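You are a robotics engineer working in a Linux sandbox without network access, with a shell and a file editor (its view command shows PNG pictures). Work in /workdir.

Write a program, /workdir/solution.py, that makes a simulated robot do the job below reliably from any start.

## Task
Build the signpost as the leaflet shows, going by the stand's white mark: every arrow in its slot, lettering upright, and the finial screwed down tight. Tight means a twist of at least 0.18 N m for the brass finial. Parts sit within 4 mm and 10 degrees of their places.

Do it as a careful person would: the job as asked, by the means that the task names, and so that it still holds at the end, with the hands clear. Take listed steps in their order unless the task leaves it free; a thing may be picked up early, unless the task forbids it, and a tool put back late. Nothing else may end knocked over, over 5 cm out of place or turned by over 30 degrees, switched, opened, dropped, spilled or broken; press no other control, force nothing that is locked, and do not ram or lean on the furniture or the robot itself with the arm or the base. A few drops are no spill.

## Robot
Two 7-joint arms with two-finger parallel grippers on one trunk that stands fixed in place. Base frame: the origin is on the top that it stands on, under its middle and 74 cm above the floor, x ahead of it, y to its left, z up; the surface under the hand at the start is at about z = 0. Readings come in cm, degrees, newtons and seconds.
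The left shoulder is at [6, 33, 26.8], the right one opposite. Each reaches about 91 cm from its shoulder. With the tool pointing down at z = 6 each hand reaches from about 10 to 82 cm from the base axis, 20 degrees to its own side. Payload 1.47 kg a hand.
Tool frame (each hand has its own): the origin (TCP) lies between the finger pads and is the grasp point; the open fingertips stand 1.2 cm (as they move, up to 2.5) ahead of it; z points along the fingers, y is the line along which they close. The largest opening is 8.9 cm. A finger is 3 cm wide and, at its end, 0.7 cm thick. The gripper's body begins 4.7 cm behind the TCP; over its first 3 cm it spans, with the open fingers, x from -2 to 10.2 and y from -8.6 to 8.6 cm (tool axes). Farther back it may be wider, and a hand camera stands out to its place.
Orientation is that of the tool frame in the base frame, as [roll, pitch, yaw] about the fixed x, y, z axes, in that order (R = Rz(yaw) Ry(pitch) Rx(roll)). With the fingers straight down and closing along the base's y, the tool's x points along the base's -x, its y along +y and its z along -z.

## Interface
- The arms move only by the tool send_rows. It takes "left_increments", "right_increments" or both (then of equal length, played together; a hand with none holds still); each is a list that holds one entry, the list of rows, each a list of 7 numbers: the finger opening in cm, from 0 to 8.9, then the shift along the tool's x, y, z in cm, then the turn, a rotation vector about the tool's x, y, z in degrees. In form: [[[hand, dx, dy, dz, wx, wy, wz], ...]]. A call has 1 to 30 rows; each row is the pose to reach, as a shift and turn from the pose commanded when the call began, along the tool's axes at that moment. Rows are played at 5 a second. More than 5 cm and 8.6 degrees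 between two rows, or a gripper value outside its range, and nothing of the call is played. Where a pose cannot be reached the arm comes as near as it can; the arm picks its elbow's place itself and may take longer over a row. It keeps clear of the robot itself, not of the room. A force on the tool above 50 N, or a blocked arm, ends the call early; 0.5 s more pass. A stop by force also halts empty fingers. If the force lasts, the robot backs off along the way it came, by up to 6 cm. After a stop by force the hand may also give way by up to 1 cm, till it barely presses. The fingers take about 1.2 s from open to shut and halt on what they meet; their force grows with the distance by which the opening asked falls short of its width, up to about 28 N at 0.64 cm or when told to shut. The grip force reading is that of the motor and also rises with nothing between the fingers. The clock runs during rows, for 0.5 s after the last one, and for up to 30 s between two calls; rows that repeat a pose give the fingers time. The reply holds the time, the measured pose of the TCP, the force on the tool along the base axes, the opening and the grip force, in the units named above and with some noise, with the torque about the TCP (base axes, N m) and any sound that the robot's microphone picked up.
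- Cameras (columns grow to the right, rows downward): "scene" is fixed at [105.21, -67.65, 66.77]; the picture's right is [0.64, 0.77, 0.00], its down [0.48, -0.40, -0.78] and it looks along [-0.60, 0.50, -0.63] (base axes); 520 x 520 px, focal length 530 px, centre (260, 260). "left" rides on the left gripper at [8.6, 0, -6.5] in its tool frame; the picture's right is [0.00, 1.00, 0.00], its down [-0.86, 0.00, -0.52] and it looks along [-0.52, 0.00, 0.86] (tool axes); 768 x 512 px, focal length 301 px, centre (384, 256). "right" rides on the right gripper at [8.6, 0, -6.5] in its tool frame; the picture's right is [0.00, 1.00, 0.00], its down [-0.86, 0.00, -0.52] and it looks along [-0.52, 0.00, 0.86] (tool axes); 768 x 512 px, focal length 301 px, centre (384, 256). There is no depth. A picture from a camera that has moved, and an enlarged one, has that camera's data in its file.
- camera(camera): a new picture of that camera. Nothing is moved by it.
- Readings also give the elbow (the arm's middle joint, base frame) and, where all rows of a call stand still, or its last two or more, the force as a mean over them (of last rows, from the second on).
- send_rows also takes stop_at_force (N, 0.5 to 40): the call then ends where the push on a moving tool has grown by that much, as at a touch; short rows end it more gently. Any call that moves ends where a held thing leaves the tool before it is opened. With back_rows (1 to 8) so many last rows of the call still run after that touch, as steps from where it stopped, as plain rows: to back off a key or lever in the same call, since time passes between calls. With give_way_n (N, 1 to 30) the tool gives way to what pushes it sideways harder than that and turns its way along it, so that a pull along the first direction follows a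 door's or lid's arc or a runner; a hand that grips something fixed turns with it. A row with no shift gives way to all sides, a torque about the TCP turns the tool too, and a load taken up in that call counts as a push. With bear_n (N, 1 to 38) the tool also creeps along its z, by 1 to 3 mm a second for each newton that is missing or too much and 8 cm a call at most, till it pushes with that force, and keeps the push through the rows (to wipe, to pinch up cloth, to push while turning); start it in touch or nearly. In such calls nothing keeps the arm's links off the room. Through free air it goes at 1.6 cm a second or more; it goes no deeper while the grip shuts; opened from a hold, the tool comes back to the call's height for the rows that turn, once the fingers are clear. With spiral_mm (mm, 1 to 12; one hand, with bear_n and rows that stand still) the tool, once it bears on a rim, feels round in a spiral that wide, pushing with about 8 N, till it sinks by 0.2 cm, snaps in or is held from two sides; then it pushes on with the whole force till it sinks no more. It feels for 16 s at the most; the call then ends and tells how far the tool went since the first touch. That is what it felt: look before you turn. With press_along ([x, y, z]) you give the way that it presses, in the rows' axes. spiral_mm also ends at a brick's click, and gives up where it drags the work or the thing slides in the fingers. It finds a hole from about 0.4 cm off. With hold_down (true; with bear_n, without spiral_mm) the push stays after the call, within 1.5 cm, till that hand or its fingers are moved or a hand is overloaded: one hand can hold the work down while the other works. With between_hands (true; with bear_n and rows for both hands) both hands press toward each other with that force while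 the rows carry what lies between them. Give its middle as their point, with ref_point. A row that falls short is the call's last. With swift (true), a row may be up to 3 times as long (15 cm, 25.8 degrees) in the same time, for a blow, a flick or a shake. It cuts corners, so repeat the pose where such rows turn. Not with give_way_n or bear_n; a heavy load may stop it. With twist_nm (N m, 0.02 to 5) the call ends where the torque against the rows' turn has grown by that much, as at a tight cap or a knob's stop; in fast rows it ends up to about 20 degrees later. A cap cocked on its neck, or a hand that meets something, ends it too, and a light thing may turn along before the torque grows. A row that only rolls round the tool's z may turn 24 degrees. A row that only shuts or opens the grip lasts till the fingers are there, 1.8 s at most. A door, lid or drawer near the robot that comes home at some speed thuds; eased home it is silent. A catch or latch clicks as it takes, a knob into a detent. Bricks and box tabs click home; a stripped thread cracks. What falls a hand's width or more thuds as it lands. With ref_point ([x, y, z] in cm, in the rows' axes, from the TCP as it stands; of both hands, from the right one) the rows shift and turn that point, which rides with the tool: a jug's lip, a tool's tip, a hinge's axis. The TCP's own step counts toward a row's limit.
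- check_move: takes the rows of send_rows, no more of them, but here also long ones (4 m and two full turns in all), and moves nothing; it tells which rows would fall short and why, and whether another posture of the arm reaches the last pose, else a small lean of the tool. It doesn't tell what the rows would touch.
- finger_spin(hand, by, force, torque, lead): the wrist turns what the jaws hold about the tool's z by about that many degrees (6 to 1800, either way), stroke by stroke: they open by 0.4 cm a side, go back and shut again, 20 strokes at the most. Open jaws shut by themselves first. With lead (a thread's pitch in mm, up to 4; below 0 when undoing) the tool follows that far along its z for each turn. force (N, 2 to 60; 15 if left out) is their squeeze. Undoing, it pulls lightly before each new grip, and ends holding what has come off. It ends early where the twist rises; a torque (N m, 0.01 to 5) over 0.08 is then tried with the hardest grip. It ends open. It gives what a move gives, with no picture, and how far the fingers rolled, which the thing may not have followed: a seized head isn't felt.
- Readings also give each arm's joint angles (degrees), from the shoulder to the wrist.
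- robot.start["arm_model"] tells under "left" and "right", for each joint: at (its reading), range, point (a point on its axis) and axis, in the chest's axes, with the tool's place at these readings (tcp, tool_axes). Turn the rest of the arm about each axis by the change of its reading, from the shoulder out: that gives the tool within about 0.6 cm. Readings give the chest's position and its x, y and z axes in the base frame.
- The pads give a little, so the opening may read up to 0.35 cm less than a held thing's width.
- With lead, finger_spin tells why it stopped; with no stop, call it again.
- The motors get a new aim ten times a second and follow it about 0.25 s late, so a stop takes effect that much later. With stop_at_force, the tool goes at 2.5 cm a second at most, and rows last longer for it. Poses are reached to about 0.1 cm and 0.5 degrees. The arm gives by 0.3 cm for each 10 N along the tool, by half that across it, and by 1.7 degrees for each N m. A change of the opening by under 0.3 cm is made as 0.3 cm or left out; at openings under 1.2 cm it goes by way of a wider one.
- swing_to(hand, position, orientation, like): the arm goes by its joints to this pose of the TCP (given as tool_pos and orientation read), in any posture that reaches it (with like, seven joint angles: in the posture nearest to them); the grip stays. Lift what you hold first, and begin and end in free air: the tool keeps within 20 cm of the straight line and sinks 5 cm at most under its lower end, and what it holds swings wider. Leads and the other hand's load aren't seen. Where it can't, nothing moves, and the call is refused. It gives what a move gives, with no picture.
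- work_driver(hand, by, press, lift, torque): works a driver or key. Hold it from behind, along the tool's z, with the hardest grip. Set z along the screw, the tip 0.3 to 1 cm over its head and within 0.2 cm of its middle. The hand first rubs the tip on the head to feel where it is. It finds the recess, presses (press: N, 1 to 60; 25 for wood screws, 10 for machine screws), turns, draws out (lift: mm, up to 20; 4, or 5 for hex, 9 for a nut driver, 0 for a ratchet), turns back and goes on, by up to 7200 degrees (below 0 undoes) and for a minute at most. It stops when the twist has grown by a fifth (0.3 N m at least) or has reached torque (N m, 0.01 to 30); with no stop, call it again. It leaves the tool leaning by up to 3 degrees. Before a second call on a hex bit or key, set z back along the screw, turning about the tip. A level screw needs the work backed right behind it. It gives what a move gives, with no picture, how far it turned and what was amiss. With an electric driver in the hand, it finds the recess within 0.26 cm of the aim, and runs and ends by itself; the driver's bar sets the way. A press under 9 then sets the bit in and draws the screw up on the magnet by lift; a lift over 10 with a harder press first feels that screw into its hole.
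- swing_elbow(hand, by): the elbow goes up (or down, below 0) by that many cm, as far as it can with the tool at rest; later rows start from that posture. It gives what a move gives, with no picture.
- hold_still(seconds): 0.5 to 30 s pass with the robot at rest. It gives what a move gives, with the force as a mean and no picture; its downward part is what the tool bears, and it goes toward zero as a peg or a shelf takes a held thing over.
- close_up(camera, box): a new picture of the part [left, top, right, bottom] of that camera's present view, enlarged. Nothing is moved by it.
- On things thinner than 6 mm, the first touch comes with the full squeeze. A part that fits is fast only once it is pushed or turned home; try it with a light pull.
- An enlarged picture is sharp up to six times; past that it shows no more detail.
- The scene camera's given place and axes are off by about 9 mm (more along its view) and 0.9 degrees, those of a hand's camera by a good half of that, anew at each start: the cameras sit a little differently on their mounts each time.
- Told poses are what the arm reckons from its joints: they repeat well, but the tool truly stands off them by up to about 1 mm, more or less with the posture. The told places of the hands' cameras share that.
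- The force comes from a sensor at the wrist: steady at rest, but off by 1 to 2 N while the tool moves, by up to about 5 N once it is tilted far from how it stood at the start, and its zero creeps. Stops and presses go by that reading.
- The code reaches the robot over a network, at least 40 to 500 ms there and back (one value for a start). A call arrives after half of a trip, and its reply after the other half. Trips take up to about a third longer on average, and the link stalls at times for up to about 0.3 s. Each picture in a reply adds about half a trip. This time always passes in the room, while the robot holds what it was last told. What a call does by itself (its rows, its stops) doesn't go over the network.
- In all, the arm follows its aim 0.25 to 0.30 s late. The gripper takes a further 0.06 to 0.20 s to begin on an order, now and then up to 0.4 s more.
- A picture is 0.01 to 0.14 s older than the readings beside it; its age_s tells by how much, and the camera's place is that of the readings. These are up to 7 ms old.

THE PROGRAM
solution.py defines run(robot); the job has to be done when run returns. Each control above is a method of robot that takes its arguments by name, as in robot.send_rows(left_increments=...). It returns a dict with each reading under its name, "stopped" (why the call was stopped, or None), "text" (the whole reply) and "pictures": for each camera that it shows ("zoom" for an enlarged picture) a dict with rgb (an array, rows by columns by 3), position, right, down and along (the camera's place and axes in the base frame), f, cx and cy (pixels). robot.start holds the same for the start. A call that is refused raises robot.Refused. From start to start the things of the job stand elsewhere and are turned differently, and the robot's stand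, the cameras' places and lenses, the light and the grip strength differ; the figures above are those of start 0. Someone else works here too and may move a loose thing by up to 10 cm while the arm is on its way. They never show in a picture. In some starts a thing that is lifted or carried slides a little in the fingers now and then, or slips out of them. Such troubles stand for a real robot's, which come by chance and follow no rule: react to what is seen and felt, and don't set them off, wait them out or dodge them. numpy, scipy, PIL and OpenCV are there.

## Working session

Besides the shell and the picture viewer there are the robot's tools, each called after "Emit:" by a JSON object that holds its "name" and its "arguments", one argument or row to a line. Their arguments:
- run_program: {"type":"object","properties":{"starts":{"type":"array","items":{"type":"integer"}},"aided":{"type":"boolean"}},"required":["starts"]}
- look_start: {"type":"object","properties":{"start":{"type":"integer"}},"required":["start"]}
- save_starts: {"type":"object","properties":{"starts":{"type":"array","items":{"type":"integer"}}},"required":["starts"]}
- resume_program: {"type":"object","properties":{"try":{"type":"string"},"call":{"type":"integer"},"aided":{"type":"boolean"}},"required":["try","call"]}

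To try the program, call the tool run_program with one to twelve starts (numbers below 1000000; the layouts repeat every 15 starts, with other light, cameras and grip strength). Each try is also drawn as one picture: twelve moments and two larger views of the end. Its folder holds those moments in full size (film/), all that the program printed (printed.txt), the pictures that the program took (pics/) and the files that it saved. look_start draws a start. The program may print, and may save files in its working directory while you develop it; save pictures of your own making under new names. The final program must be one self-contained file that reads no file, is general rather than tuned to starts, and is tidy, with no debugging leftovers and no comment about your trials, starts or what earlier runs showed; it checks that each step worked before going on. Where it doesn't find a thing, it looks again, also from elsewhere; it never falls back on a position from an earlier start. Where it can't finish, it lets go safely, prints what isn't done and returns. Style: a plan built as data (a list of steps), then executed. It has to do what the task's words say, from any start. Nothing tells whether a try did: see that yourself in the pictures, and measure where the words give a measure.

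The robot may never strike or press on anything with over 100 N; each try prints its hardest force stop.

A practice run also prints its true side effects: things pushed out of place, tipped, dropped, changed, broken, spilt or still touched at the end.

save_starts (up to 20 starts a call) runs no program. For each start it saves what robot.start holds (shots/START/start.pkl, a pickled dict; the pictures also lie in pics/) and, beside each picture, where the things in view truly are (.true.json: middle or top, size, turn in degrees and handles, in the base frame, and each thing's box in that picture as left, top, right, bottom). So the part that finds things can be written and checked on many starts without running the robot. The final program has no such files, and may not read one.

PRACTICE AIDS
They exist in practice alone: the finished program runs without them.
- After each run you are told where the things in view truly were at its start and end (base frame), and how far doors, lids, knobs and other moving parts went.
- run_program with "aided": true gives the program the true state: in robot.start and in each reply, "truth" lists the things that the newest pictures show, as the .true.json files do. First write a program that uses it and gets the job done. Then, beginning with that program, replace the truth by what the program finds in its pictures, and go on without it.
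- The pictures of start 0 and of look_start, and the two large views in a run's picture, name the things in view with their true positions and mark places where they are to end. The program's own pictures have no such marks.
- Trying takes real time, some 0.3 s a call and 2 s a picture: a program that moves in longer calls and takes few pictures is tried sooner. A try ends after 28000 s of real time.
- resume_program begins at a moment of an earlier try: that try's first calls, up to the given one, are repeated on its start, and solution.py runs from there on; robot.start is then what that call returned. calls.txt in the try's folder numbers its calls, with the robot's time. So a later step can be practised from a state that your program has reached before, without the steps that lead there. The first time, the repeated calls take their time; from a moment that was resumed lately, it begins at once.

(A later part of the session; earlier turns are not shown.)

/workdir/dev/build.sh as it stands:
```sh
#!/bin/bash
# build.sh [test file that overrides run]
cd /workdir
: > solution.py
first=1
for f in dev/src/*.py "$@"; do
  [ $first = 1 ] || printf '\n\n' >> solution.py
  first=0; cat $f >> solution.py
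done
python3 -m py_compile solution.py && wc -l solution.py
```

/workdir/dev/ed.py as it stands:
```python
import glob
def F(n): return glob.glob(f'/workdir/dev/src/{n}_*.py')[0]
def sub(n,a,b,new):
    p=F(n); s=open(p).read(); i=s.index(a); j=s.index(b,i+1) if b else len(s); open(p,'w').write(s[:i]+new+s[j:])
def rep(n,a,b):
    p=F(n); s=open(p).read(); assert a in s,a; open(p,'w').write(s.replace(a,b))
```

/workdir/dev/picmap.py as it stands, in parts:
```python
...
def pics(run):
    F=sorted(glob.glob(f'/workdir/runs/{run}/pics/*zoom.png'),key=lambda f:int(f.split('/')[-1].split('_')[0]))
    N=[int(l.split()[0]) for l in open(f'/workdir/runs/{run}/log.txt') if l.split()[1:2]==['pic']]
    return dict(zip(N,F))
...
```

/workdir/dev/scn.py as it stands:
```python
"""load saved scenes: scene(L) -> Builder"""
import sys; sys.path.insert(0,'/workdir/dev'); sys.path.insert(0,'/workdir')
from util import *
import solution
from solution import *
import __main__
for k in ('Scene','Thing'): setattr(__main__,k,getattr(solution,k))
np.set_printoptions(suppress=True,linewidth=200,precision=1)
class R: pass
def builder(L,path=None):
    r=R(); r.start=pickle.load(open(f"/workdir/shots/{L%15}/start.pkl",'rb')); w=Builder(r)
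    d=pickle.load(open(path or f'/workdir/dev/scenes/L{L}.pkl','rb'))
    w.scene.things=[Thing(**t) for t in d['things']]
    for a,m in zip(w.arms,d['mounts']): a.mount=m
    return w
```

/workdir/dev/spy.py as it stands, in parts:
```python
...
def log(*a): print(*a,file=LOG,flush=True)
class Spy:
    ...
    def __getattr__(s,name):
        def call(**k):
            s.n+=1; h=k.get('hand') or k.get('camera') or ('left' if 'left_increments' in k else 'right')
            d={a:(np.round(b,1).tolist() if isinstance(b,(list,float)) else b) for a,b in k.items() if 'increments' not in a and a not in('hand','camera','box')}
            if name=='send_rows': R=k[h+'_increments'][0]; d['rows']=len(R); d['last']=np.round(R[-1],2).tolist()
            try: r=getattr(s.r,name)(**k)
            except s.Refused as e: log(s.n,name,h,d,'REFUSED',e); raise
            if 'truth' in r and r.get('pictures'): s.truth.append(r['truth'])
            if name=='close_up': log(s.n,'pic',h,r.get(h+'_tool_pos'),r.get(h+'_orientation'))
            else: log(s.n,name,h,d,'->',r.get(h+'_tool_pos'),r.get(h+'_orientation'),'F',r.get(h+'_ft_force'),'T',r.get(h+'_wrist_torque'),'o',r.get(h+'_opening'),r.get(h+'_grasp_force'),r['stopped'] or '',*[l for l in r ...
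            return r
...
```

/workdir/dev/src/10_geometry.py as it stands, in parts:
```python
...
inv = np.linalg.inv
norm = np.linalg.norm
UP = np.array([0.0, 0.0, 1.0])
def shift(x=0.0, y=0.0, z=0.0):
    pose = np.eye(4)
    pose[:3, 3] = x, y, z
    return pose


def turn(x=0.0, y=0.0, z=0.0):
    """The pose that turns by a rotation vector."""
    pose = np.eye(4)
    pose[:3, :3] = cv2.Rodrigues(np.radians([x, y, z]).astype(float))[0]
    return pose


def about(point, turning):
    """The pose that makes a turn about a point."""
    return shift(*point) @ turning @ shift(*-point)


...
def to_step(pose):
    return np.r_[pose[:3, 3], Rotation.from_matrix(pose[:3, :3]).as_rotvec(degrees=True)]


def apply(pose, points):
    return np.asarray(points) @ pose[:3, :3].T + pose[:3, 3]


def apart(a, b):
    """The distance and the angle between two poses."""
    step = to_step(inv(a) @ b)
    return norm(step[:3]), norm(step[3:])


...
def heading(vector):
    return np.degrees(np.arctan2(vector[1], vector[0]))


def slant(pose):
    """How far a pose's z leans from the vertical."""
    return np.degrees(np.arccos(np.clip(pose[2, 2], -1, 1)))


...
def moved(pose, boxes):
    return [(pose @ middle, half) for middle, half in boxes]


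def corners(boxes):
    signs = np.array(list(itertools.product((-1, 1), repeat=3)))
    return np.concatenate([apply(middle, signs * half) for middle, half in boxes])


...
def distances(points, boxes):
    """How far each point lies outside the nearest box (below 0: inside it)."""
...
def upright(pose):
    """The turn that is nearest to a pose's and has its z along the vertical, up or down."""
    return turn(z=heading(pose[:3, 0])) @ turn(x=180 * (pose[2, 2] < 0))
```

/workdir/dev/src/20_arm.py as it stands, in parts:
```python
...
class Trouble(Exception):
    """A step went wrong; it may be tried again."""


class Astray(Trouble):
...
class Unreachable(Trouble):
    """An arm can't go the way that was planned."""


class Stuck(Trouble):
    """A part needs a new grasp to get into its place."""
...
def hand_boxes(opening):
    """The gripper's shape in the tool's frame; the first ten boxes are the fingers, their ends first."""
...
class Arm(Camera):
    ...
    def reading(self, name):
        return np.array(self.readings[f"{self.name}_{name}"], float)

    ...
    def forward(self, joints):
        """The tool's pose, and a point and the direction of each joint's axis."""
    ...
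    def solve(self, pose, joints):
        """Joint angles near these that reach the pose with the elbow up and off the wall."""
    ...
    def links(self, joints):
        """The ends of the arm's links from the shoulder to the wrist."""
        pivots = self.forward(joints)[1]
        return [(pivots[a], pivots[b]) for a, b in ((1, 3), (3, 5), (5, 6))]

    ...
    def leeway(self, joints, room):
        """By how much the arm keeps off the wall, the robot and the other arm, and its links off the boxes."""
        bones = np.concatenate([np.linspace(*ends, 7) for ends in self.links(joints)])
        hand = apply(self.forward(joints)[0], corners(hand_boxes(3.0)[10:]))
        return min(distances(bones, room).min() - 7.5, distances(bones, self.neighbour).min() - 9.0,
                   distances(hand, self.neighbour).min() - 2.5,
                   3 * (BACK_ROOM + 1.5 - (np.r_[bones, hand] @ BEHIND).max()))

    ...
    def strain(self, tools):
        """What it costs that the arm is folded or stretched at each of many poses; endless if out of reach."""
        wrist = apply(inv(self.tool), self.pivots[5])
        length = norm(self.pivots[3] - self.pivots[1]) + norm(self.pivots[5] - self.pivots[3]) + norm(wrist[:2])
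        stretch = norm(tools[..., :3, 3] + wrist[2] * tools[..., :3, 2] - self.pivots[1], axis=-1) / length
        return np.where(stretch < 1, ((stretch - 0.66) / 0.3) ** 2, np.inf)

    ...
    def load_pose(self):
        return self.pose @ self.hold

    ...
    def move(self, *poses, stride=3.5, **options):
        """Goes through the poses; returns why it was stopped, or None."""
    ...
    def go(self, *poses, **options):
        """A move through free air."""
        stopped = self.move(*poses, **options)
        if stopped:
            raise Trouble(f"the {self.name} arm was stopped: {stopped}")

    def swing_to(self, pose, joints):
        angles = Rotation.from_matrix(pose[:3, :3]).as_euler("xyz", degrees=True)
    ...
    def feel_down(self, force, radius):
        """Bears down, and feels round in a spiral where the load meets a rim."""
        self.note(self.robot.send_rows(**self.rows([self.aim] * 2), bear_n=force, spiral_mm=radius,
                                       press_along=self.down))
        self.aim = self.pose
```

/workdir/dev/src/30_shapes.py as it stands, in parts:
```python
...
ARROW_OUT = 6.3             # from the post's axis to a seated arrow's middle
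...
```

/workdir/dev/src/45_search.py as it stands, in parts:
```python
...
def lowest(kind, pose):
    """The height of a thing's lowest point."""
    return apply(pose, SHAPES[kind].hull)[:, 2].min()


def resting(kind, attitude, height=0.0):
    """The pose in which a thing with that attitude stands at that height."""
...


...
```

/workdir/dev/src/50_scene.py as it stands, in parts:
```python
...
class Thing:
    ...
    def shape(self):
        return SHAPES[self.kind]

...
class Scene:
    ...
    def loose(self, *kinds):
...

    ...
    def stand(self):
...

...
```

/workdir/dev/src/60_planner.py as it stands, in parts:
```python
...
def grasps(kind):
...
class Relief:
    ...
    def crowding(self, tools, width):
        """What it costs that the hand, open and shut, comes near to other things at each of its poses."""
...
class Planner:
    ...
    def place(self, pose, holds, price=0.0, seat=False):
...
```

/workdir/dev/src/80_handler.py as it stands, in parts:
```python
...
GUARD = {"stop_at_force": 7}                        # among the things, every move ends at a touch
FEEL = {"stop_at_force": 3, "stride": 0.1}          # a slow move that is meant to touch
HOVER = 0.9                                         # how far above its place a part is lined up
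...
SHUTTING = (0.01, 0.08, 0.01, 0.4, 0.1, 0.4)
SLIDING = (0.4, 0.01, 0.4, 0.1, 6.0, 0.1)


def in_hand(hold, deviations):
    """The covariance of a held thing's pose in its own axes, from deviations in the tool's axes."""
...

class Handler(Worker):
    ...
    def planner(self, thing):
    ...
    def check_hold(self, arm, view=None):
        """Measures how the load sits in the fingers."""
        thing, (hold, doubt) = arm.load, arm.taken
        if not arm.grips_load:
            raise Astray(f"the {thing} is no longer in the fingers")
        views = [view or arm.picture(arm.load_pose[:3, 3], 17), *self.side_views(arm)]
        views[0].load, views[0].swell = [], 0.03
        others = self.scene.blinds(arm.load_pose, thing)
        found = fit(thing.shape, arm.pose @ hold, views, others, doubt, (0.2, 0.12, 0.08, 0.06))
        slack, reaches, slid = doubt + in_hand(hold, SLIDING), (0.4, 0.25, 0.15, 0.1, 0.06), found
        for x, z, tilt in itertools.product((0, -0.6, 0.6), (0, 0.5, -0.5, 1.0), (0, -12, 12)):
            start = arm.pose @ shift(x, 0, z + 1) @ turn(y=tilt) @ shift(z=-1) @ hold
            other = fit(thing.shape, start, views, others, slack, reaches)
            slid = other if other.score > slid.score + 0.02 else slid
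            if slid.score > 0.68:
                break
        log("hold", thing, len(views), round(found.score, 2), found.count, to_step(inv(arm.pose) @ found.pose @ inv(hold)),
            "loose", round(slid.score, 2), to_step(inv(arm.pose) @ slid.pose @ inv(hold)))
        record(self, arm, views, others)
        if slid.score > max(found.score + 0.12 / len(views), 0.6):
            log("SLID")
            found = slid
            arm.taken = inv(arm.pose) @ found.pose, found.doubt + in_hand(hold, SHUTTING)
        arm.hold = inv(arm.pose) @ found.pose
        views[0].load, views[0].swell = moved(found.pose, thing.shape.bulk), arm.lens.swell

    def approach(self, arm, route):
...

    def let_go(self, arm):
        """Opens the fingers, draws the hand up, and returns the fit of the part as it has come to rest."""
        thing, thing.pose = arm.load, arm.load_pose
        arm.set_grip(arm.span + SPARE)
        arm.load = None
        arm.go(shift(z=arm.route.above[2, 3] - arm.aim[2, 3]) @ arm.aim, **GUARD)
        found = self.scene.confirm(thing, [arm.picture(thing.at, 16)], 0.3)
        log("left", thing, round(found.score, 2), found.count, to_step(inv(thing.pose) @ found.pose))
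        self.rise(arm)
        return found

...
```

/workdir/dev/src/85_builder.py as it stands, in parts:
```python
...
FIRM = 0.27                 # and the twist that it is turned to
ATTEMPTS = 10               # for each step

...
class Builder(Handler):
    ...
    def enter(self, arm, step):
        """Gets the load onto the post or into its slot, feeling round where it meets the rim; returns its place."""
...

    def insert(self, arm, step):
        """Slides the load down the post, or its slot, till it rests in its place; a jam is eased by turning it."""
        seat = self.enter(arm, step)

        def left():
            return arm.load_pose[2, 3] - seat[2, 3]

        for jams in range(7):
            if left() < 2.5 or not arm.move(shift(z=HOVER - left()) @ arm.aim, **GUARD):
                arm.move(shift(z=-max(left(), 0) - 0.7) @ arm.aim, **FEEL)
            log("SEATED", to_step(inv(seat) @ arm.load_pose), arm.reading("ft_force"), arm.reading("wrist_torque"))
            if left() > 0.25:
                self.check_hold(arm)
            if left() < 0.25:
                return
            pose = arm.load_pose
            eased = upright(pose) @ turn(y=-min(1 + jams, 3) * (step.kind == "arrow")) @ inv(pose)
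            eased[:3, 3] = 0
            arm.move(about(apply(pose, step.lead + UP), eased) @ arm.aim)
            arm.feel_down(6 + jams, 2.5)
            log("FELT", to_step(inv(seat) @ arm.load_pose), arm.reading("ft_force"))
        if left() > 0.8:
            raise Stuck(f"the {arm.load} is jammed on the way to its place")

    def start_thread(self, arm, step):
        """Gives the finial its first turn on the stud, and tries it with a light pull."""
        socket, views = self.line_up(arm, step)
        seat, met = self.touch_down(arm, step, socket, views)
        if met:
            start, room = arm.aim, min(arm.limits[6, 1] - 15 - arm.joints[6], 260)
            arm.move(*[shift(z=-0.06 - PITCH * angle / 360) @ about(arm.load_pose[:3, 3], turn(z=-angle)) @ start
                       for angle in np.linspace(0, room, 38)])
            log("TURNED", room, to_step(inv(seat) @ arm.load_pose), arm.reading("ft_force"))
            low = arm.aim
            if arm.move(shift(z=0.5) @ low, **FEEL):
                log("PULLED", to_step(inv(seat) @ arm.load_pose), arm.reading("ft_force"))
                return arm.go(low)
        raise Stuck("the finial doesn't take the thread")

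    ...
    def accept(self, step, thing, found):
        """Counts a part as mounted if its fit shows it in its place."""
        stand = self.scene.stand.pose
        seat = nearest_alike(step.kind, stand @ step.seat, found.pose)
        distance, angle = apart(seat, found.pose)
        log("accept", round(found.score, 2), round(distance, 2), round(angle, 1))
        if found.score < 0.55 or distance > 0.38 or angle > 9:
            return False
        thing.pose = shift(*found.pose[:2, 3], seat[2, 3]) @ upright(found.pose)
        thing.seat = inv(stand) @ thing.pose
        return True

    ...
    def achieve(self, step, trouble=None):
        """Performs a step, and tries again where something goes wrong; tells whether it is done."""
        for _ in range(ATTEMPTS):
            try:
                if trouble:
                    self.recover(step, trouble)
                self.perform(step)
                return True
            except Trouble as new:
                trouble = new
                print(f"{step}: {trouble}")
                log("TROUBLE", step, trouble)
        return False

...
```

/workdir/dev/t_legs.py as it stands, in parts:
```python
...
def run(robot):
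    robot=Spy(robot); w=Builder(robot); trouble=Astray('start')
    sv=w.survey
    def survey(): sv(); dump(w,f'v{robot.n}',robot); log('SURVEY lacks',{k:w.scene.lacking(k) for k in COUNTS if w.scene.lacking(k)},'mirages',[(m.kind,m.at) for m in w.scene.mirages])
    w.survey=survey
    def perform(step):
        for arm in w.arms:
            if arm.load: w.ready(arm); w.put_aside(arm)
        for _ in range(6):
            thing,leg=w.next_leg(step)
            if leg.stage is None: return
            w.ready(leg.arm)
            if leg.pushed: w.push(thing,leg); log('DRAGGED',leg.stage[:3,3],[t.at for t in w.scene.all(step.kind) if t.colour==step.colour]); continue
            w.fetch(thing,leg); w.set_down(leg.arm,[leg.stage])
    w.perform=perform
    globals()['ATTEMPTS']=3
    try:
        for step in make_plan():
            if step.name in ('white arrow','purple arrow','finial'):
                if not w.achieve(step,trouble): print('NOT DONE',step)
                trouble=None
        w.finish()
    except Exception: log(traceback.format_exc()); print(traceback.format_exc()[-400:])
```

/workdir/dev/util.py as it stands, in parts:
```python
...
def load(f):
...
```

```bash
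cd /workdir && python3 - <<'EOF'
import re
s=open('dev/spy.py').read()
s=s.replace("            if name=='close_up'","            if name=='check_move': log(s.n,'check',h,r['text'].replace('\\n',' | ')[:600] if 'hand would fall short' in r['text'] else 'ok')\n            elif name=='close_up'")
open('dev/spy.py','w').write(s)
EOF
cat > dev/t_x.py <<'EOF'
import sys; sys.path.insert(0,'/workdir/dev')
from scn import *
import re,ast
def pose(p,o):
    P=shift(*p); P[:3,:3]=Rotation.from_euler('xyz',o,degrees=True).as_matrix(); return P
rows=[]
for run in ['029_start15','029_start17','029_start18','029_start19','029_start20','029_start21']+[f'021_start{k}' for k in range(8,14)]:
    w=builder(int(run.split('start')[1])%15); a=w.right; base=w.left.pivots[0]
    L=open(f'/workdir/runs/{run}/log.txt').read().split('\n'); sw=None
    for i,l in enumerate(L):
        if ' swing_to right' in l and 'REFUSED' not in l: sw=ast.literal_eval(l[l.index('{'):l.index('}')+1])
        bad="right arm can't get to" in l; good=l.startswith('grip') and 'right' in L[i-1]
        if bad or good:
            if bad: p=[float(x) for x in re.findall(r'-?\d+\.',l.split('get to')[1])]; T=pose(p,sw['orientation'])
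            else:
                m=re.search(r'-> (\[.*?\]) (\[.*?\])',L[i-1]); T=pose(eval(m[1]),eval(m[2]))
            j=a.solve(T,np.array(sw['like']))
            if j is None: continue
            _,piv,_=a.forward(j); bones=np.concatenate([np.linspace(*e,7) for e in a.links(j)])
            hand=apply(T,corners(hand_boxes(3.0)[10:]))
            rows.append((bad,run[-7:],T[:3,3],j,piv[5],norm((bones-base)[:,:2],axis=1).min(),distances(bones,a.neighbour).min(),distances(hand,a.neighbour).min()))
for r in sorted(rows,key=lambda r:r[6])[:32]: print('BAD ' if r[0] else 'ok  ',r[1],r[2],r[3].round(),r[4].round(),np.array(r[5:]))
print([ (r[2],r[3].round()) for r in rows if r[0] and r[6]>sorted(x[6] for x in rows)[31]])
print(a.limits.T, a.pivots)
EOF
python3 dev/t_x.py
```

```text
Traceback (most recent call last):
  File "/workdir/dev/t_x.py", line 8, in <module>
    w=builder(int(run.split('start')[1])%15); a=w.right; base=w.left.pivots[0]
  File "/workdir/dev/scn.py", line 12, in builder
    d=pickle.load(open(path or f'/workdir/dev/scenes/L{L}.pkl','rb'))
                  ~~~~^^^^^^^^^^^^^^^^^^^^^^^^^^^^^^^^^^^^^^^^^^^^^^
FileNotFoundError: [Errno 2] No such file or directory: '/workdir/dev/scenes/L13.pkl'
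```

```bash
cd /workdir && ls dev/scenes; sed -i "s|w=builder(int(run.split('start')\[1\])%15)|w=builder(int(run.split('start')[1])%15,'/workdir/dev/scenes/L0.pkl')|" dev/t_x.py && python3 dev/t_x.py
```

```text
008_start0.pkl
008_start1.pkl
008_start2.pkl
008_start3.pkl
008_start4.pkl
008_start5.pkl
008_start6.pkl
008_start7.pkl
010_start23.pkl
010_start24.pkl
010_start25.pkl
010_start26.pkl
010_start27.pkl
010_start28.pkl
010_start29.pkl
012_start32.pkl
013_start2.pkl
014_start0.pkl
014_start1.pkl
014_start2.pkl
014_start3.pkl
014_start4.pkl
014_start5.pkl
014_start6.pkl
014_start7.pkl
L0.pkl
L1.pkl
L10.pkl
L11.pkl
L12.pkl
L2.pkl
L3.pkl
L4.pkl
L5.pkl
L6.pkl
L7.pkl
L8.pkl
L9.pkl
BAD  start18 [32.  7.  4.] [ 75.  61.   0.  70. -36. 108. 151.] [21. 24. 20.] [17.2  9.8  6.5]
BAD  start20 [23. 14.  5.] [ 81.  33.  -1. 103. -26.  65. 141.] [15. 16. 29.] [18.  10.3  3.7]
ok   start21 [20.7 22.5  5.8] [ 75.  32.  -0. 102.  -0.  46. 119.] [19. 15. 30.] [18.  10.5  4.6]
BAD  start18 [32.  8.  5.] [ 75.  55.  -0.  75. -33. 101. 151.] [22. 23. 23.] [18.4 10.6  6.8]
BAD  start15 [24. 12.  5.] [ 82.  34.  -1. 102. -30.  71. 145.] [14. 16. 28.] [18.3 10.8  4.1]
BAD  start20 [24. 12.  5.] [ 82.  34.  -1. 103. -31.  70. 144.] [14. 16. 28.] [18.4 10.9  3.7]
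BAD  start17 [24. 12.  5.] [ 82.  34.  -1. 103. -31.  70. 144.] [14. 16. 28.] [18.5 10.9  3.5]
BAD  _start8 [21. 14.  5.] [ 80.  28.  -1. 110. -22.  57. 139.] [14. 13. 30.] [18.6 10.9  3.4]
BAD  start15 [23. 13.  5.] [ 80.  31.  -1. 106. -26.  64. 142.] [15. 15. 29.] [18.8 11.1  4. ]
BAD  start17 [23. 13.  5.] [ 81.  31.  -1. 106. -27.  63. 141.] [15. 15. 29.] [18.8 11.1  3.6]
BAD  start10 [23. 13.  5.] [ 81.  31.  -1. 107. -27.  63. 141.] [14. 15. 29.] [18.8 11.1  3.5]
BAD  _start8 [23. 13.  5.] [ 81.  31.  -1. 106. -27.  63. 141.] [15. 15. 29.] [18.8 11.1  3.5]
ok   start21 [17.6 18.2  5. ] [ 77.  25.   0. 115.   0.  40. 121.] [16. 11. 30.] [18.9 11.2  5.4]
BAD  start10 [22. 14.  5.] [ 79.  28.  -1. 109. -22.  57. 138.] [15. 13. 30.] [19.2 11.5  4.3]
BAD  start17 [22. 14.  5.] [ 79.  28.  -1. 109. -22.  57. 138.] [15. 13. 30.] [19.2 11.5  4.4]
BAD  start18 [26. 11.  5.] [ 75.  41.  -0.  91. -20.  82. 155.] [20. 19. 29.] [19.8 12.   4.1]
BAD  start18 [25. 13.  5.] [ 75.  38.  -0.  94. -16.  75. 155.] [20. 18. 30.] [20.4 12.6  3.5]
ok   start21 [ 9.5 11.6  5.3] [ 91.  19.  -1. 123. -15.  49. -36.] [ 6.  9. 31.] [18.8 13.3  5. ]
ok   start19 [25.8 19.2  5.5] [ 76.  47.  -6.  76.  -1.  79. 166.] [24. 22. 31.] [21.2 13.7  9.5]
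ok   start18 [24.6 13.9  5.4] [ 74.  33.  -1. 100. -13.  66. 153.] [20. 16. 31.] [21.6 13.8  4.8]
ok   start21 [19.4  9.   6. ] [ 84.  21.  -1. 120. -30.  59. -39.] [11. 10. 30.] [20.8 14.1  4.8]
ok   start20 [27.8 16.   5.5] [ 74.  33.  -1. 101. -22.  59. 132.] [21. 15. 30.] [22.  14.2  6.8]
ok   _start9 [20.9 14.1  5.2] [ 75.  23.  -0. 117.  -7.  45. 139.] [18.  9. 30.] [22.2 14.5  9.3]
BAD  _start9 [21. 14.  5.] [ 75.  23.  -0. 118.  -7.  45. -41.] [18.  9. 30.] [22.3 14.6  4.5]
ok   _start8 [27.8 15.2  5.4] [ 74.  32.  -1. 103. -22.  58. 132.] [21. 15. 30.] [22.5 14.8  7.6]
ok   start21 [28.1 13.6  6. ] [ 76.  25.  -2. 115. -40.  49. -57.] [18. 10. 29.] [22.6 14.9  5.1]
ok   start19 [1.8 8.6 3.3] [ 93.  20.   0. 125.   8.  50.  17.] [ 4.  8. 29.] [20.7 15.   5.8]
ok   start20 [1.8 8.7 3. ] [ 91.  20.   0. 126.  16.  49.  28.] [ 6.  7. 29.] [20.8 15.3  6.2]
ok   start17 [23.8 11.5  4.7] [ 89.  26.  -1. 125. -70.  58. 146.] [ 7.  8. 24.] [21.9 15.6 10. ]
ok   start20 [17.4  9.   5.4] [ 80.  17.  -1. 126. -15.  48. 141.] [13.  7. 31.] [22.8 15.8  7.9]
ok   start17 [0.6 8.7 3.3] [ 91.  18.   1. 129.  16.  45.  12.] [ 4.  6. 29.] [21.6 16.   6.4]
ok   start15 [16.1  4.7  5.5] [ 89.  22.  -1. 121. -27.  68. 153.] [ 7.  9. 29.] [21.9 16.1  6.1]
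[(array([21., 14.,  5.]), array([ 72.,  20.,   0., 123.,  -0.,  37., -48.]))]
[[-175. -116. -175.   -3. -175.  -95. -175.]
 [ 175.  118.  175.  181.  175.  178.  175.]] [[  6.  -33.   26.8]
 [  6.  -33.   26.8]
 [  2.5 -23.4  54.2]
 [  7.2 -25.4  55.5]
 [ 38.5 -41.2  57.4]
 [ 38.5 -41.2  57.4]
 [ 45.1 -45.   47.7]]
```

```bash
cd /workdir && grep -l -E "left the tool|no longer in the fingers" runs/*/log.txt; for f in $(grep -l -E "left the tool|no longer in the fingers" runs/02[1-9]*/log.txt); do echo "# $f"; grep -n -m1 -B14 -E "left the tool|no longer in the fingers" $f | grep -v "^[0-9]*-   " | cut -c1-210 | grep -v "pic right"; done; sed -n 405,418p runs/029_start18/calls.txt | cut -c1-100
```

```text
runs/021_start8/log.txt
runs/026_start5/log.txt
runs/029_start18/log.txt
# runs/021_start8/log.txt
427-#### saved s5 after call 299
428-==== block at 12.5 cm [ 49.48 -33.91   3.4 ] 1.4524681651647597 right
429-300 send_rows right {'rows': 3, 'last': [8.9, 0.0, -0.0, 0.0, -0.0, 0.0, -0.0]} -> [37.78, -12.2, 32.12] [-179.7, 15.2, 176.8] F [1.0, -0.3, -0.8] T [0.05, 0.09, 0.02] o 8.88 0.0 
430-301 swing_to right {'position': [50.6, -35.2, 32.8], 'orientation': [-180.0, -30.0, 132.1], 'like': [-12.8, 14.1, -0.1, 83.4, 17.5, 107.1, -143.4]} -> [50.66, -35.09, 32.74] [-180.0, -30.0, 132.3] F [0.7, -
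431-302 check_move right {} -> None None F None T None o None None 
433-stand 0.84 113 [0.09 0.08 0.   0.   0.   0.  ]
434-304 send_rows right {'rows': 3, 'last': [5.9, 0.0, 0.0, 0.0, -0.0, -0.0, 0.0]} -> [50.59, -35.19, 32.73] [-180.0, -30.0, 132.3] F [0.6, -0.1, -0.4] T [0.06, 0.1, 0.03] o 5.88 0.0 
435-305 send_rows right {'stop_at_force': 7, 'rows': 6, 'last': [5.9, -9.15, 0.0, 15.85, -0.0, -0.0, 0.0]} -> [50.6, -35.16, 14.42] [-180.0, -30.1, 132.3] F [0.9, -0.4, -0.5] T [0.07, 0.14, 0.05] o 5.88 0.1 
437-sight block 0.92 315 [-0.01  0.02 -0.01  0.02  0.01  0.01]
438-307 send_rows right {'stop_at_force': 7, 'rows': 3, 'last': [5.9, -4.24, 0.03, 7.37, -0.01, 0.01, -0.02]} -> [50.61, -35.14, 5.97] [-180.0, -30.1, 132.3] F [1.0, -0.4, -0.3] T [0.08, 0.13, 0.05] o 5.88 0.1 
439-308 send_rows right {'rows': 3, 'last': [0.0, 0.0, 0.0, 0.0, 0.0, 0.0, -0.0]} -> [50.62, -35.15, 5.99] [-180.0, -30.0, 132.3] F [1.1, -0.3, -0.1] T [0.04, 0.13, 0.06] o 5.01 23.5 
440-grip 5.01 5.0 23.5
441:309 send_rows right {'rows': 15, 'last': [0.0, 13.4, -0.02, -23.22, 0.01, -0.01, 0.02]} -> [50.65, -35.17, 14.88] [180.0, -29.8, 132.3] F [1.2, -0.4, -0.5] T [0.09, 0.18, 0.06] o 1.92 1.4 stopped in row 6 (
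# runs/026_start5/log.txt
1-1 send_rows right {'rows': 3, 'last': [3.3, -0.0, -0.0, 0.0, -0.0, 0.0, -0.0]} -> [6.53, 6.12, 8.22] [179.9, 11.9, 59.3] F [-0.4, 0.1, -0.3] T [-0.01, -0.05, 0.03] o 3.28 0.0 
2-2 send_rows right {'stop_at_force': 7, 'rows': 8, 'last': [3.3, 0.77, -0.01, 3.66, -0.0, 0.0, -0.0]} -> [6.51, 6.17, 4.42] [179.9, 11.9, 59.3] F [-0.2, 0.4, 0.2] T [-0.05, -0.05, 0.03] o 3.28 0.0 
3:3 send_rows right {'rows': 3, 'last': [0.0, -0.0, -0.0, 0.0, -0.0, 0.0, -0.0]} -> [6.56, 6.51, 4.96] [-179.9, 11.6, 59.3] F [-0.3, -0.1, 1.2] T [0.03, -0.03, 0.01] o 0.0 22.4 stopped in row 1 (right hand): th
# runs/029_start18/log.txt
625-406 send_rows right {'stop_at_force': 7, 'rows': 7, 'last': [3.5, -1.06, 7.83, 20.05, 0.0, 0.0, -0.0]} -> [78.41, -35.34, 11.37] [-180.0, -7.7, 76.8] F [-0.5, 0.3, -0.2] T [-0.04, -0.07, 0.0] o 3.48 0.0 
627-sight purple arrow 0.81 274 [-0.   -0.   -0.02  0.06 -0.08 -0.06]
628-408 send_rows right {'stop_at_force': 7, 'rows': 2, 'last': [3.5, -0.6, 0.13, 4.91, 0.02, -0.18, 0.06]} -> [78.8, -35.33, 6.54] [179.9, -7.2, 76.8] F [-0.5, 0.3, -0.2] T [-0.06, -0.06, -0.01] o 3.48 0.0 
629-409 send_rows right {'stop_at_force': 7, 'rows': 2, 'last': [3.5, -0.47, -0.13, 3.53, 0.07, 0.19, 0.04]} -> [78.62, -35.24, 2.98] [-180.0, -7.6, 76.8] F [-0.4, 0.7, -0.2] T [-0.07, -0.04, 0.01] o 3.48 0.0 
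630-410 send_rows right {'rows': 3, 'last': [0.0, -0.0, -0.0, -0.0, 0.0, -0.0, -0.0]} -> [78.61, -35.26, 2.96] [180.0, -7.7, 76.8] F [-0.3, 0.3, 0.1] T [-0.01, -0.05, -0.01] o 2.59 27.6 
631-grip 2.59 2.6 27.6
632-411 send_rows right {'rows': 16, 'last': [0.0, 2.14, -7.83, -28.47, -0.05, 0.06, -0.09]} -> [70.67, -35.09, 31.45] [-179.8, -7.6, 76.7] F [-0.4, 0.2, -0.9] T [-0.03, -0.05, 0.0] o 2.59 27.5 
634-hold purple arrow 1 0.84 106 [ 0.01  0.03  0.01  0.1   0.04 -0.19] loose 0.84 [ 0.01  0.03  0.01  0.1   0.04 -0.19]
636-413 swing_to right {'position': [33.0, 5.6, 31.5], 'orientation': [179.9, -7.7, 119.9], 'like': [52.1, -4.2, -0.4, 108.3, 7.4, 73.1, -70.2]} -> [33.02, 5.6, 31.51] [179.8, -7.6, 120.0] F [-0.4, 0.3, -0.6] T
637-414 check_move right {} -> None None F None T None o None None 
639:416 send_rows right {'stop_at_force': 7, 'rows': 8, 'last': [0.0, -3.12, -0.03, 23.09, -0.0, 0.0, -0.0]} -> [33.03, 5.62, 22.97] [179.9, -7.5, 120.0] F [-0.2, 0.3, -0.4] T [-0.04, -0.01, 0.0] o 0.0 13.1 sto
405 819.2 s check_move
406 828.9 s send_rows
407 829.3 s close_up
408 832.0 s send_rows
409 834.0 s send_rows
410 835.9 s send_rows
411 839.7 s send_rows
412 840.1 s close_up
413 842.4 s swing_to
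414 842.5 s check_move
415 842.9 s close_up
416 846.9 s send_rows
417 851.1 s send_rows
418 855.3 s swing_to
```

```bash
cd /workdir && python3 - <<'EOF'
import sys; sys.path.insert(0,'dev')
from ed import *
rep(80,'''        if slid.score > max(found.score + 0.12 / len(views), 0.6):
            log("SLID")
            found = slid
            arm.taken = inv(arm.pose) @ found.pose, found.doubt + in_hand(hold, SHUTTING)
        arm.hold = inv(arm.pose) @ found.pose
        views[0].load, views[0].swell = moved(found.pose, thing.shape.bulk), arm.lens.swell
''','''        if slid.score > 0.6 and (slid.score - found.score) * slid.count > PROOF:
            log("SLID")
            found = slid
            arm.taken = inv(arm.pose) @ found.pose, found.doubt + in_hand(hold, SHUTTING)
        if found.count > 2 * PROOF:
            arm.hold = inv(arm.pose) @ found.pose
        views[0].load, views[0].swell = moved(arm.load_pose, thing.shape.bulk), arm.lens.swell
''')
rep(80,'''SLIDING = (0.4, 0.01, 0.4, 0.1, 6.0, 0.1)
''','''SLIDING = (0.4, 0.01, 0.4, 0.1, 6.0, 0.1)
PROOF = 15                                          # how many more edge points must fit to show that it has slid
''')
rep(80,'''    def let_go(self, arm):''','''    def is_caught(self, arm, way):
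        """Tries the load with a light pull that way."""
        start = arm.aim
        caught = arm.move(shift(*0.5 * way) @ start, **FEEL)
        log("PULLED", bool(caught), to_step(inv(start) @ arm.pose))
        arm.go(start)
        return bool(caught)

    def let_go(self, arm):''')
sub(85,'''    def insert(self''','''    def start_thread''','''    def insert(self, arm, step):
        """Slides the load down the post, or its slot, till it rests in its place; a jam is eased by turning it."""
        seat, slotted = self.enter(arm, step), step.kind == "arrow"

        def left():
            return arm.load_pose[2, 3] - seat[2, 3]

        for jams in range(6):
            if left() < 2.5 or not arm.move(shift(z=HOVER - left()) @ arm.aim, **GUARD):
                arm.move(shift(z=-max(left(), 0) - 0.7) @ arm.aim, **FEEL)
            log("SEATED", to_step(inv(seat) @ arm.load_pose), arm.reading("ft_force"), arm.reading("wrist_torque"))
            if not -0.4 < left() < 0.25:
                self.check_hold(arm)
            if -0.4 < left() < 0.25:
                return self.straighten(arm, step, seat) if slotted else None
            if left() < 0:
                break
            pose = arm.load_pose
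            eased = upright(pose) @ turn(y=-min(1 + jams, 3) * slotted) @ inv(pose)
            eased[:3, 3] = 0
            arm.move(about(apply(pose, step.lead + UP), eased) @ arm.aim)
            arm.feel_down(6 + jams, 2.5)
            log("FELT", to_step(inv(seat) @ arm.load_pose), arm.reading("ft_force"))
        if left() > 0.8 or (slotted and not self.is_caught(arm, seat[:3, 0])):
            raise Stuck(f"the {arm.load} does not come to rest in its place")

    def straighten(self, arm, step, seat):
        """Turns a seated arrow, within its play, till it points exactly its way from the post."""
        post, pose = apply(seat, [-ARROW_OUT, 0, 0]), arm.load_pose
        way = self.scene.stand.pose @ step.seat
        aside = (post - pose[:3, 3]) @ way[:3, 1] * way[:3, 1]
        turning = turn(z=heading(way[:3, :3].T @ pose[:3, 0]))
        stopped = arm.move(shift(*aside) @ about(pose[:3, 3], inv(turning)) @ arm.aim, **FEEL)
        log("STRAIGHT", aside @ way[:3, 1], to_step(turning)[5], bool(stopped), arm.reading("ft_force"))

''')
rep(85,'''            low = arm.aim
            if arm.move(shift(z=0.5) @ low, **FEEL):
                log("PULLED", to_step(inv(seat) @ arm.load_pose), arm.reading("ft_force"))
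                return arm.go(low)
        raise Stuck("the finial doesn't take the thread")''','''        if not (met and self.is_caught(arm, UP)):
            raise Stuck("the finial doesn't take the thread")''')
rep(85,'''        distance, angle = apart(seat, found.pose)
''','''        distance, angle = norm(apply(seat, step.lead) - apply(found.pose, step.lead)), slant(inv(seat) @ found.pose)
''')
rep(85,'''        for _ in range(ATTEMPTS):
            try:''','''        patience = PATIENCE
        while patience > 0:
            try:''')
rep(85,'''                trouble = new
''','''                trouble, patience = new, patience - new.weight
''')
rep(85,"ATTEMPTS = 10               # for each step","PATIENCE = 24               # the weight of the troubles after which a step is given up")
rep(20,'''    """A step went wrong; it may be tried again."""
''','''    """A step went wrong; it may be tried again."""
    weight = 3
''')
rep(20,'''    """An arm can't go the way that was planned."""
''','''    """An arm can't go the way that was planned."""
    weight = 1
''')
rep(20,'''        if stopped:
            raise Trouble(f"the {self.name} arm was stopped: {stopped}")

    def swing_to''','''        if stopped:
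            raise (Unreachable if stopped == "out of reach" else Trouble)(f"the {self.name} arm was stopped: {stopped}")

    def swing_to''')
rep(20,"distances(hand, self.neighbour).min() - 2.5","distances(hand, self.neighbour).min() - 4.4")
EOF
sed -i "s/globals()\['ATTEMPTS'\]=3/globals()['PATIENCE']=9/" dev/t_legs.py; sed -n '/def start_thread/,/def twist/p' dev/src/85_builder.py; dev/build.sh dev/spy.py dev/t_build.py; (python3 dev/t_plan.py 0 1 2 3 4 5 > /tmp/p1.txt & python3 dev/t_plan.py 6 7 8 9 10 11 12 > /tmp/p2.txt; wait; cat /tmp/p1.txt /tmp/p2.txt | cut -c1-190)
```

```text
    def start_thread(self, arm, step):
        """Gives the finial its first turn on the stud, and tries it with a light pull."""
        socket, views = self.line_up(arm, step)
        seat, met = self.touch_down(arm, step, socket, views)
        if met:
            start, room = arm.aim, min(arm.limits[6, 1] - 15 - arm.joints[6], 260)
            arm.move(*[shift(z=-0.06 - PITCH * angle / 360) @ about(arm.load_pose[:3, 3], turn(z=-angle)) @ start
                       for angle in np.linspace(0, room, 38)])
            log("TURNED", room, to_step(inv(seat) @ arm.load_pose), arm.reading("ft_force"))
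        if not (met and self.is_caught(arm, UP)):
            raise Stuck("the finial doesn't take the thread")

    def twist(self, arm):
2393 solution.py
## 0
collar [ 62.3 -22.4   3.7] | r c5.2 lean38 yaw-151 1s
purple [ 77.8 -26.5   0.6] | r c13.1 lean30 yaw161 7s to[27.7 11.7  6.5]/90 | r c3.0 lean38 yaw-90 0s
finial [14.6 -1.7  3. ] | r c7.6 lean16 yaw103 3s to[26.5  8.2  3.4]/0 | r c0.1 lean-0 yaw0 1s
## 1
## 2
white [ 54.9 -47.8   0.6] | r DRAG c21.9 lean-0 yaw43 8s to[ 60.4 -53.7   0.6]/90 | r c14.9 lean15 yaw-47 7s to[21.7 -4.2  6.5]/90 | r c2.2 lean38 yaw120 0s
finial [3.9 6.4 1.2] | r DRAG c41.2 lean25 yaw41 3s to[2.1 8.5 1.2]/81 | r c13.7 lean5 yaw135 3s to[25.1 11.4  3.4]/0 | r c0.0 lean-0 yaw0 1s
## 3
purple [ 79.4 -31.9   0.6] | r c21.0 lean0 yaw77 7s to[31.4  8.5  2.4]/90 | r c12.4 lean-60 yaw-60 7s to[31.4  8.5  6.5]/90 | r c2.2 lean45 yaw150 0s
finial [15.  -2.9  2.9] | r c7.2 lean16 yaw-31 3s to[24.1 12.4  3.4]/0 | r c0.0 lean-0 yaw45 1s
## 4
finial [1.3 7.7 1.2] | r c6.9 lean14 yaw72 3s to[25.6  9.3  3.4]/0 | r c0.0 lean-0 yaw0 1s
## 5
finial [6.5 6.  1.3] | r DRAG c22.9 lean-0 yaw59 4s to[2.2 8.5 1.3]/84 | r c12.5 lean15 yaw37 3s to[25.4  9.7  3.1]/84 | r c5.3 lean-54 yaw-0 3s to[25.4  9.7  3.4]/0 | r c0.0 lean-0 yaw0 1s
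## 6
red [16.1 19.9  3. ] | r c7.4 lean-0 yaw-44 7s to[25.6 14.8  3. ]/0 | r c3.0 lean-23 yaw150 0s
orange [19.7 23.7  3. ] | r c6.2 lean7 yaw-44 6s to[25.6 14.8  3. ]/0 | r c1.7 lean-23 yaw0 0s
finial [5.2 8.4 3.4] | l c4.7 lean0 yaw60 1s
## 7
white [ 54.2 -48.9   0.6] | r c17.0 lean15 yaw-48 7s to[ 52.7 -35.9   6.5]/90 | r c5.1 lean45 yaw0 0s
finial [15.1 -3.1  2.8] | r c7.4 lean15 yaw-47 3s to[25.6  8.7  3.4]/0 | r c0.0 lean-0 yaw0 1s
## 8
finial [15.9 -1.3  3.2] | r c5.5 lean22 yaw107 3s to[25.9  8.5  3.3]/0 | r c0.0 lean-0 yaw0 1s
## 9
red [19.9 15.7  3. ] | r c7.1 lean-0 yaw120 6s to[ 43.6 -26.7   1.3]/0 | r c2.7 lean-30 yaw120 0s
purple [ 75.3 -35.7   2.5] | r c5.3 lean-9 yaw-37 0s
finial [11.5  3.9  3.3] | r c5.3 lean30 yaw69 3s to[23.8 12.6  3.4]/0 | r c0.0 lean-0 yaw0 1s
## 10
purple [ 78.4 -28.7   2.5] | r DRAG c55.8 lean12 yaw177 9s to[ 78.2 -31.5   2.5]/21 | r DRAG c56.2 lean-0 yaw-93 8s to[ 81.  -31.7   2.5]/21 | r DRAG c56.1 lean-12 yaw-3 1s to[ 81.2 -28.9   
pink arrow at 19.5 cm MISSING
roof [ 18.  -11.9   1.5] | l c4.2 lean12 yaw-135 0s
## 11
purple [ 78.9 -30.4   0.6] | r c17.5 lean23 yaw-87 7s to[29.6 10.3  6.4]/90 | r c2.3 lean45 yaw-90 0s
finial [9.5 5.5 2.9] | r c11.8 lean8 yaw48 3s to[24.5 12.4  3. ]/84 | r c5.3 lean-54 yaw-0 3s to[24.5 12.4  3.3]/0 | r c0.0 lean-0 yaw0 1s
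## 12
finial [15.3  0.4  3. ] | l c10.2 lean8 yaw-132 3s to[25.3 10.9  3.3]/0 | r c0.0 lean-0 yaw45 1s
```

```bash
cd /workdir && sed -i 's/distances(hand, self.neighbour).min() - 4.4/distances(hand, self.neighbour).min() - 2.5/' dev/src/20_arm.py && dev/build.sh dev/spy.py dev/t_build.py; ls runs/021_start{9,10,13}/*.pkl | tr '\n' ' '; for s in 9 10 11 12 13; do echo "# $s"; grep -E "^(====.*purple|TROUBLE|SURVEY)" runs/021_start$s/log.txt | cut -c1-170 | head -5; done; python3 - <<'EOF'
import json,glob
for L in (9,10,13,14):
    for f in glob.glob(f'/workdir/shots/{L}/pics/*scene*.true.json'):
        d=json.load(open(f)); T=d['things'] if isinstance(d,dict) else d
        print(L,[(t['name'],t['centre'],t.get('yaw'),t.get('tilt')) for t in T if t.get('tilt',0)>3])
EOF
```

```text
2393 solution.py
runs/021_start10/s1.pkl runs/021_start10/s2.pkl runs/021_start10/s3.pkl runs/021_start10/s4.pkl runs/021_start10/v156.pkl runs/021_start10/v419.pkl runs/021_start9/s1.pkl runs/021_start9/s10.pkl runs/021_start9/s2.pkl runs/021_start9/s3.pkl runs/021_start9/s4.pkl runs/021_start9/s5.pkl runs/021_start9/s6.pkl runs/021_start9/s7.pkl runs/021_start9/s8.pkl runs/021_start9/s9.pkl runs/021_start9/v54.pkl runs/021_start9/v646.pkl runs/021_start9/v669.pkl runs/021_start9/v685.pkl # 9
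SURVEY lacks {} mirages []
TROUBLE yellow arrow at 9.3 cm the yellow arrow won't go into its place
TROUBLE blue arrow at 9.3 cm the blue arrow won't go into its place
TROUBLE red arrow at 9.3 cm the right arm can't get to [21. 14.  5.]
TROUBLE red arrow at 9.3 cm the right arm can't get to [21. 14.  5.]
# 10
TROUBLE collar at 5.4 cm the right arm was stopped: stopped (right hand): the force on the tool passed its limit at 155 N (the readings are from after the stop); the comm
TROUBLE collar at 5.4 cm the right arm was stopped: stopped (right hand): the arm was blocked; the commanded pose is now the measured one
TROUBLE collar at 5.4 cm the right arm was stopped: stopped (right hand): the arm was blocked (hand on something outside); the commanded pose is now the measured one
TROUBLE collar at 5.4 cm the right arm was stopped: stopped (right hand): the arm was blocked (hand on something outside); the commanded pose is now the measured one
TROUBLE collar at 5.4 cm the right arm was stopped: stopped (right hand): the arm was blocked; the commanded pose is now the measured one
# 11
SURVEY lacks {} mirages []
TROUBLE collar at 5.4 cm the collar won't go into its place
TROUBLE red arrow at 9.3 cm the finial is not where it was
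SURVEY lacks {} mirages []
TROUBLE red arrow at 9.3 cm the red arrow won't go into its place
# 12
SURVEY lacks {} mirages []
TROUBLE collar at 5.4 cm the collar won't go into its place
TROUBLE blue arrow at 9.3 cm the blue arrow won't go into its place
TROUBLE blue arrow at 9.3 cm the blue arrow finds nothing to stand on
SURVEY lacks {} mirages []
# 13
TROUBLE collar at 5.4 cm the right arm was stopped: stopped (right hand): the arm was blocked (forearm on something outside); the commanded pose is now the measured one
TROUBLE collar at 5.4 cm the right arm was stopped: stopped (right hand): the arm was blocked; the commanded pose is now the measured one
TROUBLE collar at 5.4 cm the right arm was stopped: stopped (right hand): the force on the tool passed its limit at 168 N (the readings are from after the stop); the comm
TROUBLE collar at 5.4 cm the right arm was stopped: stopped (right hand): the arm was blocked (forearm on something outside); the commanded pose is now the measured one
TROUBLE collar at 5.4 cm the right arm was stopped: stopped (right hand): the arm was blocked; the commanded pose is now the measured one
9 [('arrow sign', [75.4, -35.7, 2.5], -35.0, 22)]
10 [('arrow sign', [78.2, -28.7, 2.6], -89.0, 22), ('post roof', [18.0, -11.9, 1.6], -79.0, 20)]
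13 [('arrow sign', [76.8, -33.8, 2.6], 97.0, 20)]
14 [('arrow sign', [78.4, -29.5, 2.7], -156.0, 19), ('brass finial', [10.4, 2.9, 3.0], -76.0, 83)]ls: cannot access 'runs/021_start13/*.pkl': No such file or directory
```

```bash
cd /workdir && cat > dev/t_x.py <<'EOF'
import sys; sys.path.insert(0,'/workdir/dev')
from scn import *
w=builder(10,'/workdir/runs/021_start10/s4.pkl'); sc=w.scene
for t in sc.things: print(t,t.at,round(heading(t.pose[:3,0])),round(slant(t.pose)),t.sure,t.seat is not None)
th=[t for t in sc.loose('arrow') if t.colour=='purple'][0]; print(th.pose.round(2))
p=w.planner(th); holds=grasps('arrow'); a=w.right
for ang in (0,7,-7,15,-15,22,-22):
    T=resting('arrow',th.pose@turn(x=ang),lowest('arrow',th.pose)); tools=T@holds.tools
    st=a.strain(tools); cr=np.full(len(tools),np.inf)
    for wd in set(holds.widths): cr[holds.widths==wd]=p.relief.crowding(tools[holds.widths==wd],wd)
    pl=p.place(T,holds)
    print(ang,T[2,3]-th.pose[2,3],'reach',(st<np.inf).sum(),'room',(cr<np.inf).sum(),'both',(st+cr<np.inf).sum(),(pl.costs[0]<np.inf).sum(),pl.costs[0].min())
EOF
python3 dev/t_x.py
```

```text
stand [ 43.4 -11.3  -0. ] 1 0 True False
leaflet [ 44.8 -51.6  -0.1] 44 0 True False
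board [ 60.9 -32.5  -0. ] 45 0 True False
board [24.   4.4 -0. ] 45 0 True False
block [ 49.6 -33.9   3.4] -48 0 True False
block [ 43.3 -11.3   9.1] 0 0 True True
yellow arrow [ 49.6 -11.2   9.3] 1 0 True True
block [25.7 -1.5  3.4] 180 0 True False
white arrow [ 57.2 -43.3   3. ] 135 0 True False
collar [ 43.3 -11.3   5.4] -179 0 True True
green arrow [ 60.9 -39.6   3. ] 135 0 True False
block [ 56.  -27.5   3.4] -41 0 True False
orange arrow [28.9 12.   3. ] 126 0 True False
red arrow [24.4 11.4  3. ] 135 0 True False
black arrow [ 64.5 -35.9   3. ] 135 0 True False
roof [ 18.  -11.9   1.5] -45 20 True False
finial [13.4  0.1  3.3] -45 0 True False
purple arrow [ 78.4 -28.7   2.5] -90 21 True False
blue arrow [ 43.4 -17.6   9.3] -89 0 True True
[[  0.    1.    0.2  78.4]
 [ -1.   -0.1   0.2 -28.7]
 [  0.3  -0.2   0.9   2.5]
 [  0.    0.    0.    1. ]]
0 0.0 reach 511 room 1138 both 0 0 inf
7 -0.03974577930222756 reach 510 room 1060 both 0 0 inf
-7 0.019454069204067892 reach 510 room 1119 both 0 0 inf
15 -0.10232307470421897 reach 767 room 980 both 224 224 1.299928063358981
-15 0.016482315650321766 reach 509 room 1058 both 0 0 inf
22 -0.04200832877485583 reach 1421 room 931 both 698 698 1.7085151136399421
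-22 -0.00812881270600041 reach 1073 room 960 both 0 0 inf
```

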